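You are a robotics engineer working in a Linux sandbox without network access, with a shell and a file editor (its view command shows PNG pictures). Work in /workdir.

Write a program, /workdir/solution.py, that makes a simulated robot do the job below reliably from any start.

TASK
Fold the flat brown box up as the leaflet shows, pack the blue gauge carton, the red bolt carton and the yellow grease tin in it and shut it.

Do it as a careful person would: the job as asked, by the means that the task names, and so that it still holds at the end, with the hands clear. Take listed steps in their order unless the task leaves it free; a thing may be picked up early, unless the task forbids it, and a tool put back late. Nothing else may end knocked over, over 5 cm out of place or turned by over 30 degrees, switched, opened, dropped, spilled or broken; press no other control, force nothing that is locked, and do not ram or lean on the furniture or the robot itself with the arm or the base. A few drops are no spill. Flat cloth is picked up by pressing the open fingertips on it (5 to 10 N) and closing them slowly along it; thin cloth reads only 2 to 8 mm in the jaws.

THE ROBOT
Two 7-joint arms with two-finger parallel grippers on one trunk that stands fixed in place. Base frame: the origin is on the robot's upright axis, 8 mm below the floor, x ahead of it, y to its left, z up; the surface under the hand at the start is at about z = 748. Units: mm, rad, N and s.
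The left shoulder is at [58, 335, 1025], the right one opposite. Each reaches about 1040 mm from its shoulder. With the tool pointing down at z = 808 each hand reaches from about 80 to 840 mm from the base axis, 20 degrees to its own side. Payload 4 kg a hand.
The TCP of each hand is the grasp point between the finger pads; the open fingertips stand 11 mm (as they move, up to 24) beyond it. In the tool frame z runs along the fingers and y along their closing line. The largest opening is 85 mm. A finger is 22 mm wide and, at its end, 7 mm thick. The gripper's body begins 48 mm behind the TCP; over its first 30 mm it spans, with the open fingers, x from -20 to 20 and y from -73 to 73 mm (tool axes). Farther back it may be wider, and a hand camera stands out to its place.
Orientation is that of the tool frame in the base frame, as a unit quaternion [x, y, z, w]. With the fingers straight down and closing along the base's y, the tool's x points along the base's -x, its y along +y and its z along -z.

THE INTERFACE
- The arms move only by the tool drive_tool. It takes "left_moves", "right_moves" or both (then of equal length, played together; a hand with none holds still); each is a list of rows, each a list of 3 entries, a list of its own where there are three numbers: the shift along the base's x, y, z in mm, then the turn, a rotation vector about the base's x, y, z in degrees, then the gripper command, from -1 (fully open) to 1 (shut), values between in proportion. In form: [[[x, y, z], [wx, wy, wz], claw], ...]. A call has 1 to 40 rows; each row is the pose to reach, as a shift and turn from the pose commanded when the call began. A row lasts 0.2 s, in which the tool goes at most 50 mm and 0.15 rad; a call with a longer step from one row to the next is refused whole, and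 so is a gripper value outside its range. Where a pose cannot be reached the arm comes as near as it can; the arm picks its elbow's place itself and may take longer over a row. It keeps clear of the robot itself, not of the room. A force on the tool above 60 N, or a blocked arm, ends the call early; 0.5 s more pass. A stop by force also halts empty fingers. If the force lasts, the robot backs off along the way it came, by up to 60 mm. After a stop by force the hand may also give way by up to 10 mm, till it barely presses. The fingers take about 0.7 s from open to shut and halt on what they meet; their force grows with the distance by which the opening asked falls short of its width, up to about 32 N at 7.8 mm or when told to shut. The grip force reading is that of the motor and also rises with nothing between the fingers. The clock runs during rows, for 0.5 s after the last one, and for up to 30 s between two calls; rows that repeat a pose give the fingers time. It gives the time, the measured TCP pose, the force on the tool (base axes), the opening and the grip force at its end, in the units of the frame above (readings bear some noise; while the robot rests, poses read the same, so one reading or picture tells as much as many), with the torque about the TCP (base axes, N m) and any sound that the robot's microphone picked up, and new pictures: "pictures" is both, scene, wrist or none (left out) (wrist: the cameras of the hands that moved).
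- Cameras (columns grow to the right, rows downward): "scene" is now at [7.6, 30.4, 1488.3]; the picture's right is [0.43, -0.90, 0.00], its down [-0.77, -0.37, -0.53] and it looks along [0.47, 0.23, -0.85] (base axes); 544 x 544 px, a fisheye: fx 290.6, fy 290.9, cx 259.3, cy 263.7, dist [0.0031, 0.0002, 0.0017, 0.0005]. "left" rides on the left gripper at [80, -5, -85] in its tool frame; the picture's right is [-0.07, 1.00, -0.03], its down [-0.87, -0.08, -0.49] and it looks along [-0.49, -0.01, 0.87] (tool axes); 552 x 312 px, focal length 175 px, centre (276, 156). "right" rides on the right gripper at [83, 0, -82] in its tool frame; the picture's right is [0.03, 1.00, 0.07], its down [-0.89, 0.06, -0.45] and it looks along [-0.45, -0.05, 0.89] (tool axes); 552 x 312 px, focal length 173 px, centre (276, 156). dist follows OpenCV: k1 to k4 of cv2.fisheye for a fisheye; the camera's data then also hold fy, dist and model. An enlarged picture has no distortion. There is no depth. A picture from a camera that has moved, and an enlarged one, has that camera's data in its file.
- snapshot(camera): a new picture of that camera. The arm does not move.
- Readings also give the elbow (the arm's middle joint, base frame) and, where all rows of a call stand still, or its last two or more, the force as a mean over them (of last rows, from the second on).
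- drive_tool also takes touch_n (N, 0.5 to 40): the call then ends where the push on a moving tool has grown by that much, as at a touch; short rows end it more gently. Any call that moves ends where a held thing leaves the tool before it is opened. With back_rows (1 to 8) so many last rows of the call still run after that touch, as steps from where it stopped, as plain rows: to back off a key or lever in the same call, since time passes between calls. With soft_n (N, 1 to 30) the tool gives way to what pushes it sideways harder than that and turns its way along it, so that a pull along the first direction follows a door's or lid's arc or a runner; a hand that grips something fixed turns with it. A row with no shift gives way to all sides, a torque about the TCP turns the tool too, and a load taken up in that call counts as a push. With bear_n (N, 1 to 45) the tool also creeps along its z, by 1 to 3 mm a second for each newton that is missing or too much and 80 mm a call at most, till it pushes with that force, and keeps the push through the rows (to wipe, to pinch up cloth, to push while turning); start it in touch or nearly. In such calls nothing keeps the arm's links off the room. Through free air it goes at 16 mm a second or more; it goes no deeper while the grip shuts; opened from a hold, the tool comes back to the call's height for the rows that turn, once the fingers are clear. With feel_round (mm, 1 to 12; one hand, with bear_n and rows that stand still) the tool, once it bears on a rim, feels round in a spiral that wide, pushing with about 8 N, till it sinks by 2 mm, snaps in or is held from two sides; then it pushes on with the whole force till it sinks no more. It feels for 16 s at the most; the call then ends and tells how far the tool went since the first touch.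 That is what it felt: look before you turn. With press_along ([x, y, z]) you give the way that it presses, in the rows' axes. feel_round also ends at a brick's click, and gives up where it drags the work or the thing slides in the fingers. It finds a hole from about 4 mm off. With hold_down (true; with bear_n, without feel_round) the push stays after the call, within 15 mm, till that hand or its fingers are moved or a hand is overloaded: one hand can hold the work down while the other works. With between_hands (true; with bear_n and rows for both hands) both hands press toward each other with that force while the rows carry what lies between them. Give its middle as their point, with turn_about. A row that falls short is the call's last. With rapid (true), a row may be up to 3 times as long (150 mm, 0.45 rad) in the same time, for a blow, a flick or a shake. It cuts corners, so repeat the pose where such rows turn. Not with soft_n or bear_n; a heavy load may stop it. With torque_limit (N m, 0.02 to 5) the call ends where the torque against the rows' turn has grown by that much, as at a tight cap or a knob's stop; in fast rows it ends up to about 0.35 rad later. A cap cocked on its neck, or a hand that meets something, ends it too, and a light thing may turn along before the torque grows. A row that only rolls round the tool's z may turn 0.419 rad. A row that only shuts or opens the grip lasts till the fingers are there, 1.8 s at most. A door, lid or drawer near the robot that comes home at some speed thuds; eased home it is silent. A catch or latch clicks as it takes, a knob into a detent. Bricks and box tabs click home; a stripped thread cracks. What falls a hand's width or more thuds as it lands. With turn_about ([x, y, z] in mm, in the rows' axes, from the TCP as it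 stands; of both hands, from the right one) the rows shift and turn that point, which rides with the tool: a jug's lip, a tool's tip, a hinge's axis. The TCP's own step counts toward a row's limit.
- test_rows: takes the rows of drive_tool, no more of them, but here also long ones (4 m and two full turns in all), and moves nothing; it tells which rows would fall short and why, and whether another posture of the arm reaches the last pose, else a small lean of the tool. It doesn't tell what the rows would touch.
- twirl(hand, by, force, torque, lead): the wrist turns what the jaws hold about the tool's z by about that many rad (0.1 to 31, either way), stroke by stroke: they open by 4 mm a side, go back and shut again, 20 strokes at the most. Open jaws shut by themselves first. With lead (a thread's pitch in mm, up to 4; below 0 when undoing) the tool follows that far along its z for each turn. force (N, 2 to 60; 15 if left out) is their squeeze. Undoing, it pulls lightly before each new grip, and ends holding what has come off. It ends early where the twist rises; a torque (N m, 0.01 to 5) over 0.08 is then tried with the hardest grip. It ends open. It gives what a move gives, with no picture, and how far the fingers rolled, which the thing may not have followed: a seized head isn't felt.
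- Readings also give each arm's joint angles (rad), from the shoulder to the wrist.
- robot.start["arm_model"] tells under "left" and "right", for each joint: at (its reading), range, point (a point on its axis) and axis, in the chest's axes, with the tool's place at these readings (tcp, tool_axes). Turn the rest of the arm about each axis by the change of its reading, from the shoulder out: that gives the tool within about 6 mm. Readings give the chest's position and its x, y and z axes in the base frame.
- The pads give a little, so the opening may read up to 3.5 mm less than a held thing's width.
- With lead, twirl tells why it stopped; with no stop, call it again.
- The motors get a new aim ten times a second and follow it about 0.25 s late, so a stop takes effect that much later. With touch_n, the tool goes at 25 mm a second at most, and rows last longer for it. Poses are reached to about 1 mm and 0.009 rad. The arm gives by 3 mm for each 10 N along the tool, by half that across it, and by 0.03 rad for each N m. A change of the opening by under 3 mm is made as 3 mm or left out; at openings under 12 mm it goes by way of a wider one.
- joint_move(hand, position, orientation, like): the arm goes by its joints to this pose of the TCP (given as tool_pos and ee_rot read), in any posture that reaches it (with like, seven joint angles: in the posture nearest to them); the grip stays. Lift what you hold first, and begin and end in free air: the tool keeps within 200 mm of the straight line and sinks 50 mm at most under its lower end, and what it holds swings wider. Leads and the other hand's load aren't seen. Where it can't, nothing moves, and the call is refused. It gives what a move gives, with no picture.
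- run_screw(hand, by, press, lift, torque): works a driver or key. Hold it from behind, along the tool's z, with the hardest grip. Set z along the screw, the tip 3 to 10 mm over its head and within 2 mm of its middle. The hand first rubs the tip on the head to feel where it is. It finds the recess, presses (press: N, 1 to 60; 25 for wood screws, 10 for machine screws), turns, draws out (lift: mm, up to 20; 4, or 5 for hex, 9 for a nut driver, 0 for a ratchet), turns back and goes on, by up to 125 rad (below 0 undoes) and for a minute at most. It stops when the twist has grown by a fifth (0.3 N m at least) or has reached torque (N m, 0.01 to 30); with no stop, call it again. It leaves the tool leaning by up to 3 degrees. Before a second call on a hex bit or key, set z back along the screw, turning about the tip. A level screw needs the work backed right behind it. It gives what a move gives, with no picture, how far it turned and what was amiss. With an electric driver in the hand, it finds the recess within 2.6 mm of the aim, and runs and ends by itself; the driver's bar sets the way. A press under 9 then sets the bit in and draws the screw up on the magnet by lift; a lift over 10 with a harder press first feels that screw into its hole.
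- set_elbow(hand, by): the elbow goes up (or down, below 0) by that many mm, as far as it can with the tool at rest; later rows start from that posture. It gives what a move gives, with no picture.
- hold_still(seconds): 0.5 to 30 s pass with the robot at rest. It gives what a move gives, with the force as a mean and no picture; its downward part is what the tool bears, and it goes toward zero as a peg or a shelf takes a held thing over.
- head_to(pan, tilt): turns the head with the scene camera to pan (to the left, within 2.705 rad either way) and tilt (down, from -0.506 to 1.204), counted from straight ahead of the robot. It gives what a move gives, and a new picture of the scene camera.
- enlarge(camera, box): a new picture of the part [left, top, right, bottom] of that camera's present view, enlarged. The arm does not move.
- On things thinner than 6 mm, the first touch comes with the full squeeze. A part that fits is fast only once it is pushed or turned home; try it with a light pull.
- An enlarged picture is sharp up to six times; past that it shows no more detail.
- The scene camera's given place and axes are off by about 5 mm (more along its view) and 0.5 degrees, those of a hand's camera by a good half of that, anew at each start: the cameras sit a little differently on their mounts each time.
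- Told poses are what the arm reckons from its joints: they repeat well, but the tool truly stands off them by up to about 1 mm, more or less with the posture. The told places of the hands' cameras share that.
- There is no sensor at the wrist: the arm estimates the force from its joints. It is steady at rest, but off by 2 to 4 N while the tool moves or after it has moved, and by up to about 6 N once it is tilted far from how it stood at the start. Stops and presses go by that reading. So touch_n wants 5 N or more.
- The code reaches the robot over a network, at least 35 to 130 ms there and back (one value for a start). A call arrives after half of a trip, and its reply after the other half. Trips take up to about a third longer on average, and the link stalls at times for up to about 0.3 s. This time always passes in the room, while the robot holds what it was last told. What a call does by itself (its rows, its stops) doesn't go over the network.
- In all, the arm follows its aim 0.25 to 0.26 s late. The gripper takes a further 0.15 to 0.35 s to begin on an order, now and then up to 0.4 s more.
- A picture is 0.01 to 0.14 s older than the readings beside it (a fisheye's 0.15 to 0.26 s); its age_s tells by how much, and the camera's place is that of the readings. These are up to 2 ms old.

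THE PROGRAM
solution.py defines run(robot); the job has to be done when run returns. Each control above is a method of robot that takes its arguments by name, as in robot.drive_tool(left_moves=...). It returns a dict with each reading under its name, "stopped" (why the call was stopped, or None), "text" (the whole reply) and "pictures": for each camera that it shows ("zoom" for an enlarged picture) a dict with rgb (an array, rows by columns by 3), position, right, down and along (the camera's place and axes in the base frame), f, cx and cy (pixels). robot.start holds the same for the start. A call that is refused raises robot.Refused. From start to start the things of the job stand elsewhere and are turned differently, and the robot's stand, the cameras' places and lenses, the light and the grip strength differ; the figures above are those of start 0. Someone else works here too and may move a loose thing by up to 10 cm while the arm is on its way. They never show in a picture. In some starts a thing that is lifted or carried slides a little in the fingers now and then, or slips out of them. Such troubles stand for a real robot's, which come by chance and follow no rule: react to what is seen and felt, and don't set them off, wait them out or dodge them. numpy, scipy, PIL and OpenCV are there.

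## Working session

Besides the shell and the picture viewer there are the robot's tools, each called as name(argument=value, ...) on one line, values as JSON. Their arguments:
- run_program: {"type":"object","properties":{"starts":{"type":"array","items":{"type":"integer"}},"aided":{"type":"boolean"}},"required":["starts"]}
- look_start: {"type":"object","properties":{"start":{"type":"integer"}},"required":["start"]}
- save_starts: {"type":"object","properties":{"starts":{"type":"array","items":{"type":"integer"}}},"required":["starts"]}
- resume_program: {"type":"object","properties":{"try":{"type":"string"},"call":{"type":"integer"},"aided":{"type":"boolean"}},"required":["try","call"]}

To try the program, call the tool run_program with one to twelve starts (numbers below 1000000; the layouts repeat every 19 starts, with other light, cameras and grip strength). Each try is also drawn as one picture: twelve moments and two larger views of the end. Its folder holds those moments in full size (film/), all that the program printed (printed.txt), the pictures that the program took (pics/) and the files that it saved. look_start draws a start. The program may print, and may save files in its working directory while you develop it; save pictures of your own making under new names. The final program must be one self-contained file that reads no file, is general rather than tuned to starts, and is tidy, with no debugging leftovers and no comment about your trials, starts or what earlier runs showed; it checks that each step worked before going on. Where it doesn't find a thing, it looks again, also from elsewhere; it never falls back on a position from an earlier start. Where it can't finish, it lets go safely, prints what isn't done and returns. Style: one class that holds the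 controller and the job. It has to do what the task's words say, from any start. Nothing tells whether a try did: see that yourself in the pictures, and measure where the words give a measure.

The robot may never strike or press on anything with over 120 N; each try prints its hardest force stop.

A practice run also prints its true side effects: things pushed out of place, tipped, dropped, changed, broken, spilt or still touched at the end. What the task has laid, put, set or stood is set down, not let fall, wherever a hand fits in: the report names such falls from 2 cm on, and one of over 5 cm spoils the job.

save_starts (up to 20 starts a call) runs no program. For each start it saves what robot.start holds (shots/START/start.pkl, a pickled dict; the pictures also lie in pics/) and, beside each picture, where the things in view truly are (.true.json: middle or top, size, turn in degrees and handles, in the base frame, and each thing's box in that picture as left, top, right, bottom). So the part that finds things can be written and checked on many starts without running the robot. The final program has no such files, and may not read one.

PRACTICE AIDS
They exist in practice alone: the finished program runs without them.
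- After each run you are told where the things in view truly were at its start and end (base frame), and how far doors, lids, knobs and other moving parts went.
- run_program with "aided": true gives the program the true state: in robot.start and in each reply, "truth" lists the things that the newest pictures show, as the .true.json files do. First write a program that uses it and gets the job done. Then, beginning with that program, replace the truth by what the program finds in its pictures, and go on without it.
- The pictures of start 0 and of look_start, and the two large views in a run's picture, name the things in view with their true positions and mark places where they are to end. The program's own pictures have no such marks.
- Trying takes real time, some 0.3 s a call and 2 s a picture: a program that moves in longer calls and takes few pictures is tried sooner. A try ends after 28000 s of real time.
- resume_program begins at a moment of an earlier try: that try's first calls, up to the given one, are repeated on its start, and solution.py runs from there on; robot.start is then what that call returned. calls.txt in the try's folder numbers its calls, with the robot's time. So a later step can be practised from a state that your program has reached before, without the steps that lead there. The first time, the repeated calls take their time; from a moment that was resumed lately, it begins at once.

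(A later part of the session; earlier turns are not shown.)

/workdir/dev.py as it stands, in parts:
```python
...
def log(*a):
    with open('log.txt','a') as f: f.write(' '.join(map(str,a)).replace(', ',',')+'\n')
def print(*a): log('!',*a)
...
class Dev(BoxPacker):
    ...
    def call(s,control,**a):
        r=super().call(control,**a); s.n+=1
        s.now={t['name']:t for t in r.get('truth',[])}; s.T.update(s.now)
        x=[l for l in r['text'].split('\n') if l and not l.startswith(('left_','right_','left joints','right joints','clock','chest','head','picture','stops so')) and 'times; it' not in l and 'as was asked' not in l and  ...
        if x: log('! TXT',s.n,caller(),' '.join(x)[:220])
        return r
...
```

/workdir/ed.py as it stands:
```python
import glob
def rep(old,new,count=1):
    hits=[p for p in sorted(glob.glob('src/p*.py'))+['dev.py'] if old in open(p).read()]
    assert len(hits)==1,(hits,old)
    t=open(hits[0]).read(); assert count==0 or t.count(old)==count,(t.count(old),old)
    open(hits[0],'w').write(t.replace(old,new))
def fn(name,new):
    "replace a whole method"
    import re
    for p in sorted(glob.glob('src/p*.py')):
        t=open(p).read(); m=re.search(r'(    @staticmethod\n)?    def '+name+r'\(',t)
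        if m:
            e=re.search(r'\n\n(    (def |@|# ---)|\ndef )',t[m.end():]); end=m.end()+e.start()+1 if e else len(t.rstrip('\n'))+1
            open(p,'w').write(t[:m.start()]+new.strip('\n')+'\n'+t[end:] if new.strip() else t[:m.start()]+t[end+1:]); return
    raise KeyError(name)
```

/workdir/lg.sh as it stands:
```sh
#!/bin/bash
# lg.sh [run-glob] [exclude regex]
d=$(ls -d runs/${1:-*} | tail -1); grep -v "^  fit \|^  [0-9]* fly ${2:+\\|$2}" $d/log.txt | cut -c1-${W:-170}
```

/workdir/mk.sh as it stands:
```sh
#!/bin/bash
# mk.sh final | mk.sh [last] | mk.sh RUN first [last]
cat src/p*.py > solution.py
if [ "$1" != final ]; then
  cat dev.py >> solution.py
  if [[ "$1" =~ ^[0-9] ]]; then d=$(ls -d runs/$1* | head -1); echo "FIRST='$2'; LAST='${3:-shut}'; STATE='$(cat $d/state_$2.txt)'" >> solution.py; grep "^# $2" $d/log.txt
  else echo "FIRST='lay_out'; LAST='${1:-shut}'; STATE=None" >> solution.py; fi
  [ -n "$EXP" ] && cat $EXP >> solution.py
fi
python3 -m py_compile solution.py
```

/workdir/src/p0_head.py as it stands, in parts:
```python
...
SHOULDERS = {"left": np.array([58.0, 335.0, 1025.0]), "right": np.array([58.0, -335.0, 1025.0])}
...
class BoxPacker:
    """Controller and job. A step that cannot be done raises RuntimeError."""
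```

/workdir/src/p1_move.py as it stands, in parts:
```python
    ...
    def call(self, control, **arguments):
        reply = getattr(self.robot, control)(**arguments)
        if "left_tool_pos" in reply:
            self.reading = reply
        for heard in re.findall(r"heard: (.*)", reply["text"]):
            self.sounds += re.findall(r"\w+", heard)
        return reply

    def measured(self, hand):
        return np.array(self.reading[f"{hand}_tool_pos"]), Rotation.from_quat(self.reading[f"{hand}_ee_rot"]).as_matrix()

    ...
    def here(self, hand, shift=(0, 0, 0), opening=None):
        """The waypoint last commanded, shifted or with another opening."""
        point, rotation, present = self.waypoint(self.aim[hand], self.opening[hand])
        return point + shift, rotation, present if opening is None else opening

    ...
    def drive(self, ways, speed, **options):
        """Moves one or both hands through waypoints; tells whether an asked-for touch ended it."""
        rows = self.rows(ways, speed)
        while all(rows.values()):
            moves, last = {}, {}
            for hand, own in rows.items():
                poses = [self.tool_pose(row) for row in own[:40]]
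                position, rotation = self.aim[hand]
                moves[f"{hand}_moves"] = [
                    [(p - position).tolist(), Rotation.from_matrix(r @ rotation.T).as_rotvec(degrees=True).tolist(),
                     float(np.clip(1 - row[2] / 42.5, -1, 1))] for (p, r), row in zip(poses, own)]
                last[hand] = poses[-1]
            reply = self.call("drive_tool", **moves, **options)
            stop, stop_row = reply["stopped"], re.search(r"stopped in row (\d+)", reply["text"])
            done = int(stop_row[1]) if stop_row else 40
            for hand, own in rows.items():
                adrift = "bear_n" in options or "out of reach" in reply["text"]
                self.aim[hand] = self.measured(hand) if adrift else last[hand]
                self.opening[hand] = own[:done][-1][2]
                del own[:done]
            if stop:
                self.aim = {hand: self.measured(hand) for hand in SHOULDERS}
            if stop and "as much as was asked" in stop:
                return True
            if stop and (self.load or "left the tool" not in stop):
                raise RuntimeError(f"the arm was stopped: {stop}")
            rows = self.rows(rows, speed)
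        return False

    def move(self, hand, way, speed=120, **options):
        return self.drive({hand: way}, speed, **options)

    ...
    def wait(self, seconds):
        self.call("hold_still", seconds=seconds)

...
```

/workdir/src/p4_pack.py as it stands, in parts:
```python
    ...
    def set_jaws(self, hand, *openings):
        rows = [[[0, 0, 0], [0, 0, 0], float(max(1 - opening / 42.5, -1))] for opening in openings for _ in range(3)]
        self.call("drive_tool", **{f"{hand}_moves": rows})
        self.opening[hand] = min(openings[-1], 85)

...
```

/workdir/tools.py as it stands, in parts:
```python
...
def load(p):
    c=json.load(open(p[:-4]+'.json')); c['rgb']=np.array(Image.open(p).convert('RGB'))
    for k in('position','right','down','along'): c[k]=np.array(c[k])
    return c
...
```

```bash
cd /workdir && grep -v "^  fit\| fly \| pry " runs/054_start1/log.txt | sed -n '/^# raise_back/,$p' | cut -c1-140 | sed -n '6,19p;29,48p'; grep -v "^  fit\| fly \| pry " runs/046_start0/log.txt | sed -n '/^# raise_back/,/^# pack/p' | cut -c1-140 | sed -n '6,15p;29,48p'
```

```text
  200 push_over l [0.7,253.8,22.5] F [2,5,2] [-5,-7,34] w 25.6  Lid=2 Fl=52  
  201 pinch l [0.3,258.7,16.7] F [2,-4,2] [-5,-7,34] w 2.7  Fl=56  
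  202 raise_back l [0.1,37.2,192.6] F [1,6,-16] [-5,-5,38] w 2.7  LBe=90 RBe=90 B=91 Fl=-2 box=[419,78,750],-5,2  
  204 raise_back l [-0.4,197.4,152.6] F [3,-6,-8] [-4,1,34] w 3.1  LBe=86 RBe=86 B=51 Fl=8 box=[420,82,748],-4,0  
  205 release_hold r [0.2,9.2,15.2] F [-1,1,-1] [3,0,0] w 0.0  B=48 Fl=9 box=[420,84,751],-5,2  
  206 raise_back r [0.5,-60.5,156.0] F [-2,1,-1] [3,0,0] w 0.0  Lid=0 box=[419,84,750],-5,2  
  207 raise_back l [-0.1,259.4,16.1] F [1,0,2] [1,0,-2] w 2.7  Lid=1 Fl=58 box=[420,91,792],-5,37  
# fold_lid_parts call 207 t 558.4
  209 hold r [0.1,150.8,4.2] F [-7,-17,36] [0,3,-6] w 0.0  Fl=59 box=[421,92,792],-5,38  
  210 fold_lid_parts l [0.2,259.8,16.2] F [0,1,-2] [-7,-15,35] w 19.9  Lid=0 Fl=51  
  211 push_over l [0.2,266.4,10.0] F [1,1,0] [-6,-15,34] w 39.9  Fl=31  
  212 push_over l [-0.2,229.7,33.7] F [0,6,-2] [-6,-15,35] w 39.9  Fl=102  
  213 crease l [0.6,275.9,82.2] F [1,0,-1] [-6,-15,34] w 39.9  Fl=50  
* 215 track at [412.1,74.0,746.0,353.6]
* 253 fold near wing 99 None
  254 fold_lid_parts r [-1.5,87.8,146.6] F [-1,-1,0] [2,2,-2] w 0.0  box=[421,92,792],-5,38  
# pack call 255 t 698.7
* 256 track [26.1,-1.7,-44.5] 23.4
* 257 blue [-3.6,-0.5] [-2.9,-4.8] 0.5
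* 257 red [-4.6,0.9] [-2.1,-4.9] -0.2
* 257 yellow [-7.6,-0.8] [-6.1,-8.1] 
* grip blue gauge carton ('right',[4.8,53.5,10.0,38.2])
* 259 blue [1.2,1.0] [-2.0,-0.9] 0.3
  260 pick_up r [105.0,-146.1,33.2] F [1,1,1] [2,-1,-1] w 52.7    
  261 pick_up r [105.1,-146.4,5.9] F [0,0,0] [2,-1,-1] w 52.7    
  262 jaws 47.1 46.8 0.1
  263 jaws 46.55 46.8 0.1
  264 jaws 46.0 45.6 0.1
  265 jaws 45.45 45.6 0.1
  266 jaws 44.9 44.7 0.1
  267 jaws 44.35 44.7 0.1
  268 jaws 43.8 43.7 0.0
  269 jaws 43.25 43.7 0.1
  270 jaws 42.7 42.4 0.0
  166 push_over l [-0.1,275.9,12.3] F [0,-1,0] [-8,-6,35] w 25.2   
  167 push_over l [0.6,256.0,22.0] F [-1,6,2] [-8,-6,35] w 26.0 Fl=51  
  168 pinch l [0.4,262.0,18.8] F [-1,-2,6] [-8,-6,35] w 2.8 Fl=59  
  169 raise_back l [0.6,34.1,194.8] F [4,1,2] [-8,-5,35] w 2.8 LBe=89 RBe=89 B=82 Fl=-6  
  171 raise_back l [0.1,202.0,151.2] F [2,2,5] [-7,-5,35] w 2.8 LBe=84 RBe=83 B=33 Fl=7 box=[497,-52,750],-1,0  
  172 release_hold r [1.0,9.1,20.2] F [0,2,0] [0,0,-1] w 0.0 RBe=84 B=36 Fl=10 box=[494,-58,750],-1,0  
  173 raise_back r [0.7,-60.8,159.4] F [1,1,0] [0,0,0] w 0.0 Lid=13 box=[495,-58,750],-1,0  
  174 raise_back l [0.2,259.9,19.3] F [-3,-1,10] [0,1,-1] w 3.2 Lid=7 Fl=58 box=[495,-38,802],-1,41  
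# fold_lid_parts call 174 t 474.0
  176 hold r [-0.2,150.3,2.9] F [-10,-10,36] [0,2,12] w 0.0   
* 220 fold near wing 101 None
  221 fold_lid_parts r [-1.9,88.0,148.5] F [0,-1,-2] [1,-1,1] w 0.0 LBe=83 RBe=83 B=32 box=[495,-55,750],-2,0  
# pack call 222 t 615.9
```

```bash
cd /workdir && grep -v "^  fit\| pry " runs/054_start1/log.txt | sed -n '/^  270 jaws/,/^\* 311/p' | cut -c1-110 | grep -v "jaws.* 0.[01]$"; grep -h " jaws " runs/046_start0/log.txt | awk '{printf "%s/%s/%s ",$3,$4,$5}'; echo; grep -h -i "grip\|jaw" runs/03[0-2]*/log.txt | cut -c1-200 | head -30
```

```text
  271 jaws 42.15 42.4 0.6
  272 jaws 41.6 42.4 3.9
! TXT 273 set_jaws heard: crack stopped in row 6 (right hand): the held thing left the tool; the commanded pos
  274 jaws 41.0 41.2 0.2
  278 jaws 38.8 38.9 2.1
  279 jaws 38.5 39.3 1.3
  280 jaws 38.2 38.9 5.6
  281 pack_article r [105.6,-146.0,29.5] F [-1,2,-3] [2,-1,-1] w 38.9 5.5   
  282 fly r [-32.1,13.9,62.3] F [1,0,0] [1,-1,-1] w 38.9 5.4 B=40 box=[356,187,795],-14,41  [66,49,21,74,-8,63
  283 set_down r [-33.0,13.8,15.3] F [1,1,0] [1,-1,-1] w 38.9 5.5 B=39 box=[350,199,772],-10,19  
  284 set_down r [-32.5,13.6,6.3] F [1,0,0] [1,-1,-1] w 38.9 5.7 box=[349,201,765],-9,13  
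  286 set_down r [-32.7,14.2,62.3] F [0,1,0] [1,-1,-1] w 45.6  box=[349,200,759],-8,9  
  287 fly r [-190.4,-421.1,222.9] F [1,1,1] [2,0,-1] w 45.6    [13,8,23,108,-3,63,11]
* 288 track [5.8,12.8,-11.5] 2.1
* 289 blue None
* 289 red [-4.6,0.9] [-2.1,-4.9] -0.2
* 289 yellow [-7.5,-0.8] [-6.0,-8.1] 
* 290 blue [-1.1,-1.1] [-1.3,-6.6] -1.7
* 290 red None
* 290 yellow [-6.7,-0.6] [-5.3,-6.2] 
* grip blue gauge carton ('left',[3.7,287.3,10.0,36.4])
  291 fly l [67.8,-112.8,49.8] F [2,0,0] [0,1,0] w 85.3    [16,33,-16,117,5,23,37]
* 292 blue [-1.5,-0.8] [-2.9,-5.6] 0.2
  293 pick_up l [67.6,-112.9,34.5] F [0,0,1] [0,1,0] w 51.2    
  294 pick_up l [66.7,-113.0,7.2] F [2,0,3] [0,1,0] w 51.2  box=[347,201,759],-9,9  
  295 jaws 42.44 42.4 0.4
  300 jaws 39.69 39.9 0.4
  301 jaws 39.14 39.7 1.9
  302 jaws 38.59 39.7 1.1
  303 jaws 38.29 39.3 4.2
  304 pack_article l [67.4,-113.2,29.6] F [1,1,1] [0,1,0] w 39.3 4.0 box=[345,204,771],-11,19  
  305 fly l [-32.9,14.4,62.6] F [3,0,0] [0,1,0] w 39.3 3.8 B=41 box=[309,314,795],-16,41  [-19,24,-35,134,8,24
  306 set_down l [-32.1,14.7,15.7] F [1,1,0] [0,1,0] w 39.3 4.1 B=37 box=[311,324,769],-10,17  
  307 set_down l [-32.1,14.2,5.8] F [2,1,0] [0,1,0] w 39.3 4.3 box=[311,327,763],-9,12  
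  309 set_down l [-32.5,14.1,63.2] F [2,2,0] [0,1,0] w 46.0  box=[311,327,759],-9,9  
  310 fly l [28.3,159.7,222.7] F [2,1,0] [0,0,-1] w 46.0  Lid=-1  [-28,9,-25,107,4,63,1]
* 311 track [2.1,-9.5,-11.5] 3.9
49.74/50.0/0.1 49.19/48.8/0.1 48.64/48.8/0.1 48.09/48.0/0.1 47.54/48.0/0.3 46.99/47.6/0.9 46.44/47.6/2.3 46.14/47.6/3.1 53.14/53.2/0.1 38.62/39.2/0.4 38.07/38.0/0.1 37.52/37.2/0.2 36.97/37.2/0.2 36.42/36.4/0.9 35.87/36.9/2.7 42.87/43.2/0.0 49.1/50.0/1.9 48.8/50.0/1.0 48.5/50.0/2.2 48.2/50.0/30.4 
['clock: 396.0','left_tool_pos: [603.9,148.7,764.9]','left_ee_rot: [0.991,-0.131,0.001,-0.002]','left_ft_force: [-1.0,-1.7,0.9]','left_mean force: [-0.77,-1.61,0.34]','left_moment: [0.24,-0.31,0.18]',
['clock: 398.8','left_tool_pos: [603.9,148.6,764.9]','left_ee_rot: [0.991,-0.13,0.001,-0.002]','left_ft_force: [-0.9,-1.6,0.7]','left_mean force: [-0.86,-1.59,0.7]','left_moment: [0.23,-0.29,0.18]','l
```

```bash
cd /workdir && python3 - <<'E'
from ed import *
rep('''            rows = self.rows(rows, speed)
''','''            if stop:
                rows = self.rows(rows, 1.2 * speed)
''')
rep('''        while all(rows.values()):
            moves, last = {}, {}
''','''        for _ in range(10):
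            if not all(rows.values()):
                break
            moves, last = {}, {}
''')
rep('''        r=super().call(control,**a); s.n+=1
''','''        if s.n>750: raise ValueError('call cap')
        r=super().call(control,**a); s.n+=1
''')
E
cat > x.py <<'E'
def exp(s):
    out=[]
    for a in np.arange(43.2,41.0,-0.1):
        BoxPacker.set_jaws(s,'right',a+4,a); f=s.reading['right_gripper_force']; s.wait(1); out.append(f"{a:.1f}/{s.reading['right_gripper_width']}/{f}/{s.reading['right_gripper_force']}")
        if 'crack' in s.sounds: break
    s.call('snapshot',camera='right')
    log(*out); log(s.now.get('blue gauge carton'))
E
EXP=x.py ./mk.sh 054_start1 pack; python3 -c "
import json
for s in (0,1):
  print([(t['name'],t['size']) for t in json.load(open(f'shots/{s}/pics/000_scene.true.json')) if 'carton' in t['name']])" 2>&1 | tail -2; grep -h -o "blue gauge carton\", \"centre[^}]*" runs/054_start1/pics/*.true.json | head -1
```

```text
# pack call 255 t 698.7
                                                                                                                ~^^^^^^^^
TypeError: string indices must be integers, not 'str'grep: runs/054_start1/pics/*.true.json: No such file or directory
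```

resume_program(try="054_start1", call=261, aided=true)

```text
start 1: the program ran to its end; ended at 792 s after 47 calls; force stops 0; side effects: kit meter is still touched; picture: runs/055_start1/film.png
truly, at the start (base frame, mm): flat brown box middle [441.0, 189.0, 748.0], turned -19.0 degrees; blue gauge carton middle [592.0, -16.0, 757.0], turned -127.0 degrees; flat brown box inside top [442.0, 191.0, 750.0], turned -19.0 degrees; red bolt carton middle [546.0, -117.0, 756.0], turned 85.0 degrees; yellow grease tin middle [660.0, 103.0, 757.0], turned -50.0 degrees; red tray middle [534.0, -251.0, 762.0], turned -81.0 degrees; steel knurled nut middle [552.0, -385.0, 885.0], turned -18.0 degrees; lantern handle middle [593.0, -398.0, 894.0], turned -18.0 degrees; flat brown box right front ear middle [509.0, 63.0, 748.0], turned to -0.0 degrees (shut 90.0, open 0.0); flat brown box back wall middle [472.0, 279.0, 748.0], turned to -0.0 degrees (shut 90.0, open 0.0); flat brown box lid middle [500.0, 364.0, 748.0], turned to 0.0 degrees (shut 90.0, open 0.0); flat brown box left back ear middle [372.0, 312.0, 748.0], turned to 0.0 degrees (shut 90.0, open 0.0); lantern hood middle [593.0, -398.0, 848.0], turned -18.0 degrees; flat brown box inner wall middle [393.0, 48.0, 748.0], turned to 0.0 degrees (shut 90.0, open 0.0); flat brown box left lid wing middle [412.0, 398.0, 748.0], turned to 0.0 degrees (shut 90.0, open 0.0); steel knurled nut middle [634.0, -411.0, 885.0], turned -18.0 degrees
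truly, at the end (base frame, mm): flat brown box middle [421.0, 92.0, 792.0], turned -5.0 degrees; blue gauge carton middle [592.0, -16.0, 757.0], turned -127.0 degrees; flat brown box inside top [421.0, 94.0, 792.0], turned -5.0 degrees; red bolt carton middle [546.0, -117.0, 756.0], turned 85.0 degrees; yellow grease tin middle [660.0, 103.0, 757.0], turned -50.0 degrees; flat brown box right side middle [504.0, 99.0, 811.0], turned to 88.6 degrees (shut 90.0, open 0.0); flat brown box right front ear middle [470.0, 48.0, 853.0], turned to 89.8 degrees (shut 90.0, open 0.0); flat brown box front wall middle [418.0, 49.0, 855.0], turned to 89.5 degrees (shut 90.0, open 0.0); flat brown box inner wall middle [418.0, 56.0, 851.0], turned to 98.8 degrees (shut 90.0, open 0.0); flat brown box right back ear middle [483.0, 157.0, 768.0], turned to 84.0 degrees (shut 90.0, open 0.0); flat brown box wall top middle [419.0, 67.0, 872.0], turned to 80.2 degrees (shut 90.0, open 0.0); flat brown box lid flap middle [442.0, 340.0, 763.0], turned to 50.1 degrees (shut 90.0, open 0.0); red tray middle [534.0, -251.0, 762.0], turned -81.0 degrees; flat brown box left lid wing middle [360.0, 271.0, 766.0], turned to 93.7 degrees (shut 90.0, open 0.0); flat brown box left front ear middle [365.0, 57.0, 853.0], turned to 89.9 degrees (shut 90.0, open 0.0); flat brown box back wall middle [428.0, 172.0, 748.0], turned to 37.9 degrees (shut 90.0, open 0.0)
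truly, parts that move: flat brown box right front ear turns from 90 (shut) to 0 (open) degrees: -0 at the start, -7.7 to 139 on the way, 89.8 at the end; flat brown box back wall turns from 90 (shut) to 0 (open) degrees: -0 at the start, -0.5 to 90.6 on the way, 37.9 at the end; flat brown box lid turns from 90 (shut) to 0 (open) degrees: 0 at the start, -0.2 to 2.5 on the way, -0.2 at the end; flat brown box left back ear turns from 90 (shut) to 0 (open) degrees: 0 at the start, -11.1 to 140.5 on the way, 84 at the end; flat brown box inner wall turns from 90 (shut) to 0 (open) degrees: 0 at the start, 0 to 108.9 on the way, 98.8 at the end; flat brown box left lid wing turns from 90 (shut) to 0 (open) degrees: 0 at the start, 0 to 156.4 on the way, 93.7 at the end; flat brown box lid flap turns from 90 (shut) to 0 (open) degrees: 0 at the start, -2.9 to 102.2 on the way, 50.1 at the end; flat brown box left side turns from 90 (shut) to 0 (open) degrees: -0 at the start, -0 to 139.8 on the way, 88.6 at the end
```

```bash
cd /workdir && W=900 ./lg.sh
```

```text
43.2/44.1/0.0/0.0 43.1/42.8/0.1/0.1 43.0/42.8/0.1/0.0 42.9/42.8/0.1/0.0 42.8/42.8/0.1/0.2 42.7/42.8/0.1/0.0 42.6/42.8/0.0/0.1 42.5/42.8/0.8/0.1 42.4/42.8/0.0/0.1 42.3/42.8/0.4/0.0 42.2/42.4/2.9/3.0 42.1/42.4/1.5/0.9 42.0/42.4/1.5/0.8 41.9/42.4/2.8/3.7 41.8/42.4/1.9/2.3 41.7/42.4/1.2/1.5 41.6/42.4/5.4/5.5 41.5/42.4/2.5/2.8 41.4/42.4/5.7/5.9 41.3/42.4/3.0/3.6 41.2/42.0/5.8/6.8 41.1/42.4/3.2/2.8 41.0/42.0/6.0/5.7
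{'name': 'blue gauge carton','centre': [592.0,-16.0,757.0],'size': [66.0,43.0,20.0],'yaw': -127.0,'tilt': 0,'foot_top_z': [747.0,767.0]}
# end 302 792.0 
```

```bash
cd /workdir && cat > x.py <<'E'
def exp(s):
    h='right'; s.opening[h]=52.7; s.aim={k:s.measured(k) for k in SHOULDERS}
    def lift(tag):
        f=s.reading[h+'_gripper_force']; w=s.reading[h+'_gripper_width']
        s.wait(1); z0=s.reading[h+'_mean force'][2]
        s.move(h,[s.here(h,(0,0,15))],40); s.wait(3); z1=s.reading[h+'_mean force'][2]; f2=s.reading[h+'_gripper_force']; s.call('snapshot',camera=h); t=s.now.get('blue gauge carton')
        log(tag,w,f,f2,z0,z1,t['centre'],t['tilt']); s.move(h,[s.here(h,(0,0,-15))],40)
    for a in (42.4,42.2,42.1,42.0,41.8):
        BoxPacker.set_jaws(s,h,a+4,a); lift(a)
    BoxPacker.set_jaws(s,h,50)
    r=s.call('twirl',hand=h,by=-0.1,force=6,lead=-0.5); log(r['text'][-300:],r[h+'_gripper_width'],r[h+'_gripper_force'])
    s.aim[h]=s.measured(h); s.opening[h]=r[h+'_gripper_width']-0.3; lift('twirl')
E
EXP=x.py ./mk.sh 054_start1 pack
```

```text
# pack call 255 t 698.7
```

resume_program(try="054_start1", call=261, aided=true)

```text
start 1: the program ran to its end; ended at 771 s after 37 calls; force stops 0; side effects: kit meter broken; the hand isn't clear of kit meter; picture: runs/056_start1/film.png
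truly, at the start (base frame, mm): flat brown box middle [441.0, 189.0, 748.0], turned -19.0 degrees; blue gauge carton middle [592.0, -16.0, 757.0], turned -127.0 degrees; flat brown box inside top [442.0, 191.0, 750.0], turned -19.0 degrees; red bolt carton middle [546.0, -117.0, 756.0], turned 85.0 degrees; yellow grease tin middle [660.0, 103.0, 757.0], turned -50.0 degrees; red tray middle [534.0, -251.0, 762.0], turned -81.0 degrees; steel knurled nut middle [552.0, -385.0, 885.0], turned -18.0 degrees; lantern handle middle [593.0, -398.0, 894.0], turned -18.0 degrees; flat brown box right front ear middle [509.0, 63.0, 748.0], turned to -0.0 degrees (shut 90.0, open 0.0); flat brown box back wall middle [472.0, 279.0, 748.0], turned to -0.0 degrees (shut 90.0, open 0.0); flat brown box lid middle [500.0, 364.0, 748.0], turned to 0.0 degrees (shut 90.0, open 0.0); flat brown box left back ear middle [372.0, 312.0, 748.0], turned to 0.0 degrees (shut 90.0, open 0.0); lantern hood middle [593.0, -398.0, 848.0], turned -18.0 degrees; flat brown box inner wall middle [393.0, 48.0, 748.0], turned to 0.0 degrees (shut 90.0, open 0.0); flat brown box left lid wing middle [412.0, 398.0, 748.0], turned to 0.0 degrees (shut 90.0, open 0.0); steel knurled nut middle [634.0, -411.0, 885.0], turned -18.0 degrees
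truly, at the end (base frame, mm): flat brown box middle [421.0, 92.0, 792.0], turned -5.0 degrees; blue gauge carton middle [592.0, -16.0, 757.0], turned -121.0 degrees; flat brown box inside top [421.0, 94.0, 792.0], turned -5.0 degrees; red bolt carton middle [546.0, -117.0, 756.0], turned 85.0 degrees; yellow grease tin middle [660.0, 103.0, 757.0], turned -50.0 degrees; flat brown box right side middle [504.0, 99.0, 811.0], turned to 88.6 degrees (shut 90.0, open 0.0); flat brown box right front ear middle [470.0, 48.0, 853.0], turned to 89.8 degrees (shut 90.0, open 0.0); flat brown box front wall middle [418.0, 49.0, 855.0], turned to 89.5 degrees (shut 90.0, open 0.0); flat brown box inner wall middle [418.0, 56.0, 851.0], turned to 98.8 degrees (shut 90.0, open 0.0); flat brown box right back ear middle [483.0, 157.0, 768.0], turned to 84.0 degrees (shut 90.0, open 0.0); flat brown box wall top middle [419.0, 67.0, 872.0], turned to 80.2 degrees (shut 90.0, open 0.0); flat brown box lid flap middle [442.0, 340.0, 763.0], turned to 50.1 degrees (shut 90.0, open 0.0); red tray middle [534.0, -251.0, 762.0], turned -81.0 degrees; flat brown box left lid wing middle [360.0, 271.0, 766.0], turned to 93.7 degrees (shut 90.0, open 0.0); flat brown box back wall middle [428.0, 172.0, 748.0], turned to 37.9 degrees (shut 90.0, open 0.0); flat brown box lid middle [435.0, 261.0, 748.0], turned to -0.2 degrees (shut 90.0, open 0.0)
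truly, parts that move: flat brown box right front ear turns from 90 (shut) to 0 (open) degrees: -0 at the start, -0 to 89.8 on the way, 89.8 at the end; flat brown box back wall turns from 90 (shut) to 0 (open) degrees: -0 at the start, -0 to 37.9 on the way, 37.9 at the end; flat brown box lid turns from 90 (shut) to 0 (open) degrees: 0 at the start, -0.2 to 0 on the way, -0.2 at the end; flat brown box left back ear turns from 90 (shut) to 0 (open) degrees: 0 at the start, 0 to 0 on the way, 0 at the end; flat brown box inner wall turns from 90 (shut) to 0 (open) degrees: 0 at the start, 0 to 98.8 on the way, 98.8 at the end; flat brown box left lid wing turns from 90 (shut) to 0 (open) degrees: 0 at the start, 0 to 93.7 on the way, 93.7 at the end; flat brown box right side turns from 90 (shut) to 0 (open) degrees: 88.6 at the start, 88.6 to 88.6 on the way, 88.6 at the end; flat brown box front wall turns from 90 (shut) to 0 (open) degrees: 89.5 at the start, 89.5 to 89.5 on the way, 89.5 at the end
```

```bash
cd /workdir && W=500 ./lg.sh "" " lift r"; cat > x.py <<'E'
def exp(s):
    for a in (50.0,49.7,49.4,49.1,48.8,48.6,48.4,48.2,48.0,47.5,47,46):
        out=[]
        for k in range(7):
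            BoxPacker.set_jaws(s,'right',a+4+(a<48.3)*2,a); out.append(f"{s.reading['right_gripper_width']}/{s.reading['right_gripper_force']}")
        log(a,*out)
E
EXP=x.py ./mk.sh 046_start0 pack
```

```text
42.4 42.8 0.2 0.1 -0.74 -0.41 [592.0,-16.0,757.0] 0
42.2 42.4 3.0 2.6 -0.44 -1.6 [592.0,-16.0,772.0] 0
42.1 42.4 0.7 1.4 0.25 -0.03 [592.0,-16.0,772.0] 0
42.0 42.4 1.4 1.7 -0.06 -0.76 [592.0,-16.0,772.0] 0
41.8 42.4 0.9 1.0 0.48 -1.82 [592.0,-16.0,771.0] 0
! TXT 287 exp heard: crack fingers rolled: -0.105 strokes: 1
ipper_force: 0.2
right_joint angles: [0.3,0.942,-0.358,1.372,0.325,0.724,0.304]
right_elbow: [385.9,-235.0,1274.2]
chest position: [0.2,-0.1,1024.7]
chest axes: [[1.0,0.0,0.0],[0.0,1.0,0.0],[0.0,0.0,1.0]]
head pan,tilt: [0.002,0.981]
heard: crack
fingers rolled: -0.105
strokes: 1 44.7 0.2
twirl 44.7 0.2 0.1 -0.77 -0.52 [592.0,-16.0,757.0] 0
# end 292 770.5 Rs=89 RFe=90 RBe=84 F=90 T=80 I=99 B=38 Lid=0 Lw=94 Fl=50 box=[421,92,792],-5,38
# pack call 222 t 615.9
```

resume_program(try="046_start0", call=271, aided=true)

```text
start 0: the program ran to its end; ended at 911 s after 84 calls; force stops 0; side effects: kit grease is still touched; picture: runs/057_start0/film.png
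truly, at the start (base frame, mm): flat brown box middle [502.0, -74.0, 750.0], turned 54.0 degrees; blue gauge carton middle [757.0, -11.0, 759.0], turned 79.0 degrees; flat brown box inside top [501.0, -73.0, 751.0], turned 54.0 degrees; red bolt carton middle [714.0, 164.0, 757.0], turned -166.0 degrees; yellow grease tin middle [756.0, -99.0, 759.0], turned -109.0 degrees; flat brown box right lid wing middle [407.0, 114.0, 750.0], turned to 0.0 degrees (shut 90.0, open 0.0); flat brown box right back ear middle [488.0, 67.0, 750.0], turned to 0.0 degrees (shut 90.0, open 0.0); flat brown box left side middle [439.0, -159.0, 750.0], turned to 0.0 degrees (shut 90.0, open 0.0); flat brown box right side middle [564.0, 10.0, 750.0], turned to -0.0 degrees (shut 90.0, open 0.0); flat brown box lid middle [353.0, 36.0, 750.0], turned to -0.0 degrees (shut 90.0, open 0.0); flat brown box left back ear middle [363.0, -102.0, 750.0], turned to 0.0 degrees (shut 90.0, open 0.0); flat brown box left front ear middle [518.0, -216.0, 750.0], turned to -0.0 degrees (shut 90.0, open 0.0); flat brown box back wall middle [425.0, -18.0, 750.0], turned to -0.0 degrees (shut 90.0, open 0.0); flat brown box lid flap middle [284.0, 87.0, 750.0], turned to -0.0 degrees (shut 90.0, open 0.0); yellow towel middle [435.0, 496.0, 773.0], its own corners [[457.0, 509.0, 751.0], [495.0, 569.0, 765.0], [479.0, 565.0, 807.0], [421.0, 341.0, 757.0]], 23% lying open; flat brown box front wall middle [579.0, -131.0, 750.0], turned to -0.0 degrees (shut 90.0, open 0.0)
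truly, at the end (base frame, mm): flat brown box middle [495.0, -55.0, 750.0], turned -2.0 degrees; blue gauge carton middle [461.0, -39.0, 762.0], turned -90.0 degrees; flat brown box inside top [495.0, -53.0, 751.0], turned -2.0 degrees; red bolt carton middle [528.0, -28.0, 760.0], turned 179.0 degrees; yellow grease tin middle [757.0, -98.0, 759.0], turned -109.0 degrees; flat brown box right side middle [577.0, -57.0, 774.0], turned to 88.9 degrees (shut 90.0, open 0.0); leaflet middle [931.0, -19.0, 881.0], turned -77.0 degrees; flat brown box right front ear middle [546.0, -125.0, 774.0], turned to 89.6 degrees (shut 90.0, open 0.0); flat brown box right back ear middle [553.0, 15.0, 774.0], turned to 83.3 degrees (shut 90.0, open 0.0); red tray middle [701.0, -340.0, 763.0], turned -72.0 degrees; yellow towel middle [435.0, 496.0, 773.0], its own corners [[457.0, 509.0, 751.0], [495.0, 569.0, 765.0], [479.0, 565.0, 807.0], [421.0, 341.0, 757.0]], 23% lying open; flat brown box lid flap middle [501.0, 160.0, 879.0], turned to 44.7 degrees (shut 90.0, open 0.0); flat brown box inner wall middle [493.0, -120.0, 774.0], turned to 95.3 degrees (shut 90.0, open 0.0); flat brown box front wall middle [493.0, -127.0, 774.0], turned to 89.4 degrees (shut 90.0, open 0.0); flat brown box wall top middle [493.0, -123.0, 797.0], turned to 83.8 degrees (shut 90.0, open 0.0); flat brown box right lid wing middle [575.0, 96.0, 833.0], turned to 94.3 degrees (shut 90.0, open 0.0)
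truly, parts that move: flat brown box right lid wing turns from 90 (shut) to 0 (open) degrees: 0 at the start, 0 to 157.4 on the way, 94.3 at the end; flat brown box right back ear turns from 90 (shut) to 0 (open) degrees: 0 at the start, -6.3 to 139.3 on the way, 83.3 at the end; flat brown box left side turns from 90 (shut) to 0 (open) degrees: 0 at the start, 0 to 138.6 on the way, 88.9 at the end; flat brown box right side turns from 90 (shut) to 0 (open) degrees: -0 at the start, -0 to 137.5 on the way, 88.9 at the end; flat brown box lid turns from 90 (shut) to 0 (open) degrees: -0 at the start, -0.3 to 12.9 on the way, 7.2 at the end; flat brown box left back ear turns from 90 (shut) to 0 (open) degrees: 0 at the start, -8.6 to 141.8 on the way, 83.3 at the end; flat brown box left front ear turns from 90 (shut) to 0 (open) degrees: -0 at the start, -8.6 to 143.8 on the way, 89.6 at the end; flat brown box back wall turns from 90 (shut) to 0 (open) degrees: -0 at the start, -0.1 to 82 on the way, 32.4 at the end
```

```bash
cd /workdir && W=500 ./lg.sh
```

```text
50.0 50.0/0.0 50.0/0.0 50.0/0.1 50.0/0.1 50.0/0.1 50.0/0.1 50.0/0.2
49.7 50.0/0.1 50.0/0.1 50.0/0.1 50.0/0.1 50.0/0.1 50.0/0.0 50.0/0.1
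49.4 50.0/0.1 50.0/0.1 50.0/0.1 50.0/0.1 50.0/0.1 50.0/0.1 50.0/0.0
49.1 50.0/1.7 50.0/1.0 50.0/0.1 50.0/2.1 50.0/0.6 50.0/0.7 50.0/0.3
48.8 50.0/2.0 50.0/0.6 50.0/2.0 50.0/0.7 50.0/2.0 50.0/1.3 50.0/2.6
48.6 50.0/2.9 50.0/1.3 50.0/1.9 50.0/2.7 50.0/1.2 50.0/2.5 50.0/3.1
! TXT 271 set_jaws stopped in row 6 (right hand): the held thing left the tool; the commanded pose is now the measured one
48.4 50.0/2.7 50.0/2.9 50.0/3.1 50.0/2.9 50.0/3.5 50.0/3.9 50.0/3.1
! TXT 272 set_jaws stopped in row 6 (right hand): the held thing left the tool; the commanded pose is now the measured one
! TXT 273 set_jaws stopped in row 6 (right hand): the held thing left the tool; the commanded pose is now the measured one
! TXT 274 set_jaws stopped in row 6 (right hand): the held thing left the tool; the commanded pose is now the measured one
! TXT 275 set_jaws stopped in row 6 (right hand): the held thing left the tool; the commanded pose is now the measured one
! TXT 276 set_jaws stopped in row 6 (right hand): the held thing left the tool; the commanded pose is now the measured one
! TXT 277 set_jaws stopped in row 6 (right hand): the held thing left the tool; the commanded pose is now the measured one
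! TXT 278 set_jaws stopped in row 6 (right hand): the held thing left the tool; the commanded pose is now the measured one
48.2 53.2/2.5 50.0/15.8 50.0/4.1 58.0/1.7 53.2/2.2 50.0/2.3 50.0/2.9
! TXT 279 set_jaws stopped in row 6 (right hand): the held thing left the tool; the commanded pose is now the measured one
! TXT 280 set_jaws stopped in row 6 (right hand): the held thing left the tool; the commanded pose is now the measured one
! TXT 281 set_jaws stopped in row 6 (right hand): the held thing left the tool; the commanded pose is now the measured one
! TXT 282 set_jaws stopped in row 6 (right hand): the held thing left the tool; the commanded pose is now the measured one
48.0 50.0/5.3 50.0/3.9 50.0/3.1 50.0/3.6 50.0/30.7 50.0/31.0 50.0/30.4
47.5 50.0/17.1 50.0/17.6 50.0/18.0 50.0/17.1 50.0/17.9 50.0/16.5 50.0/18.0
47 50.0/18.1 50.0/18.4 50.0/18.5 50.0/17.7 50.0/16.5 50.0/17.8 50.0/18.2
46 50.0/18.4 50.0/18.4 50.0/18.3 50.0/18.1 50.0/18.6 50.0/19.1 50.0/18.9
# end 306 911.2 
```

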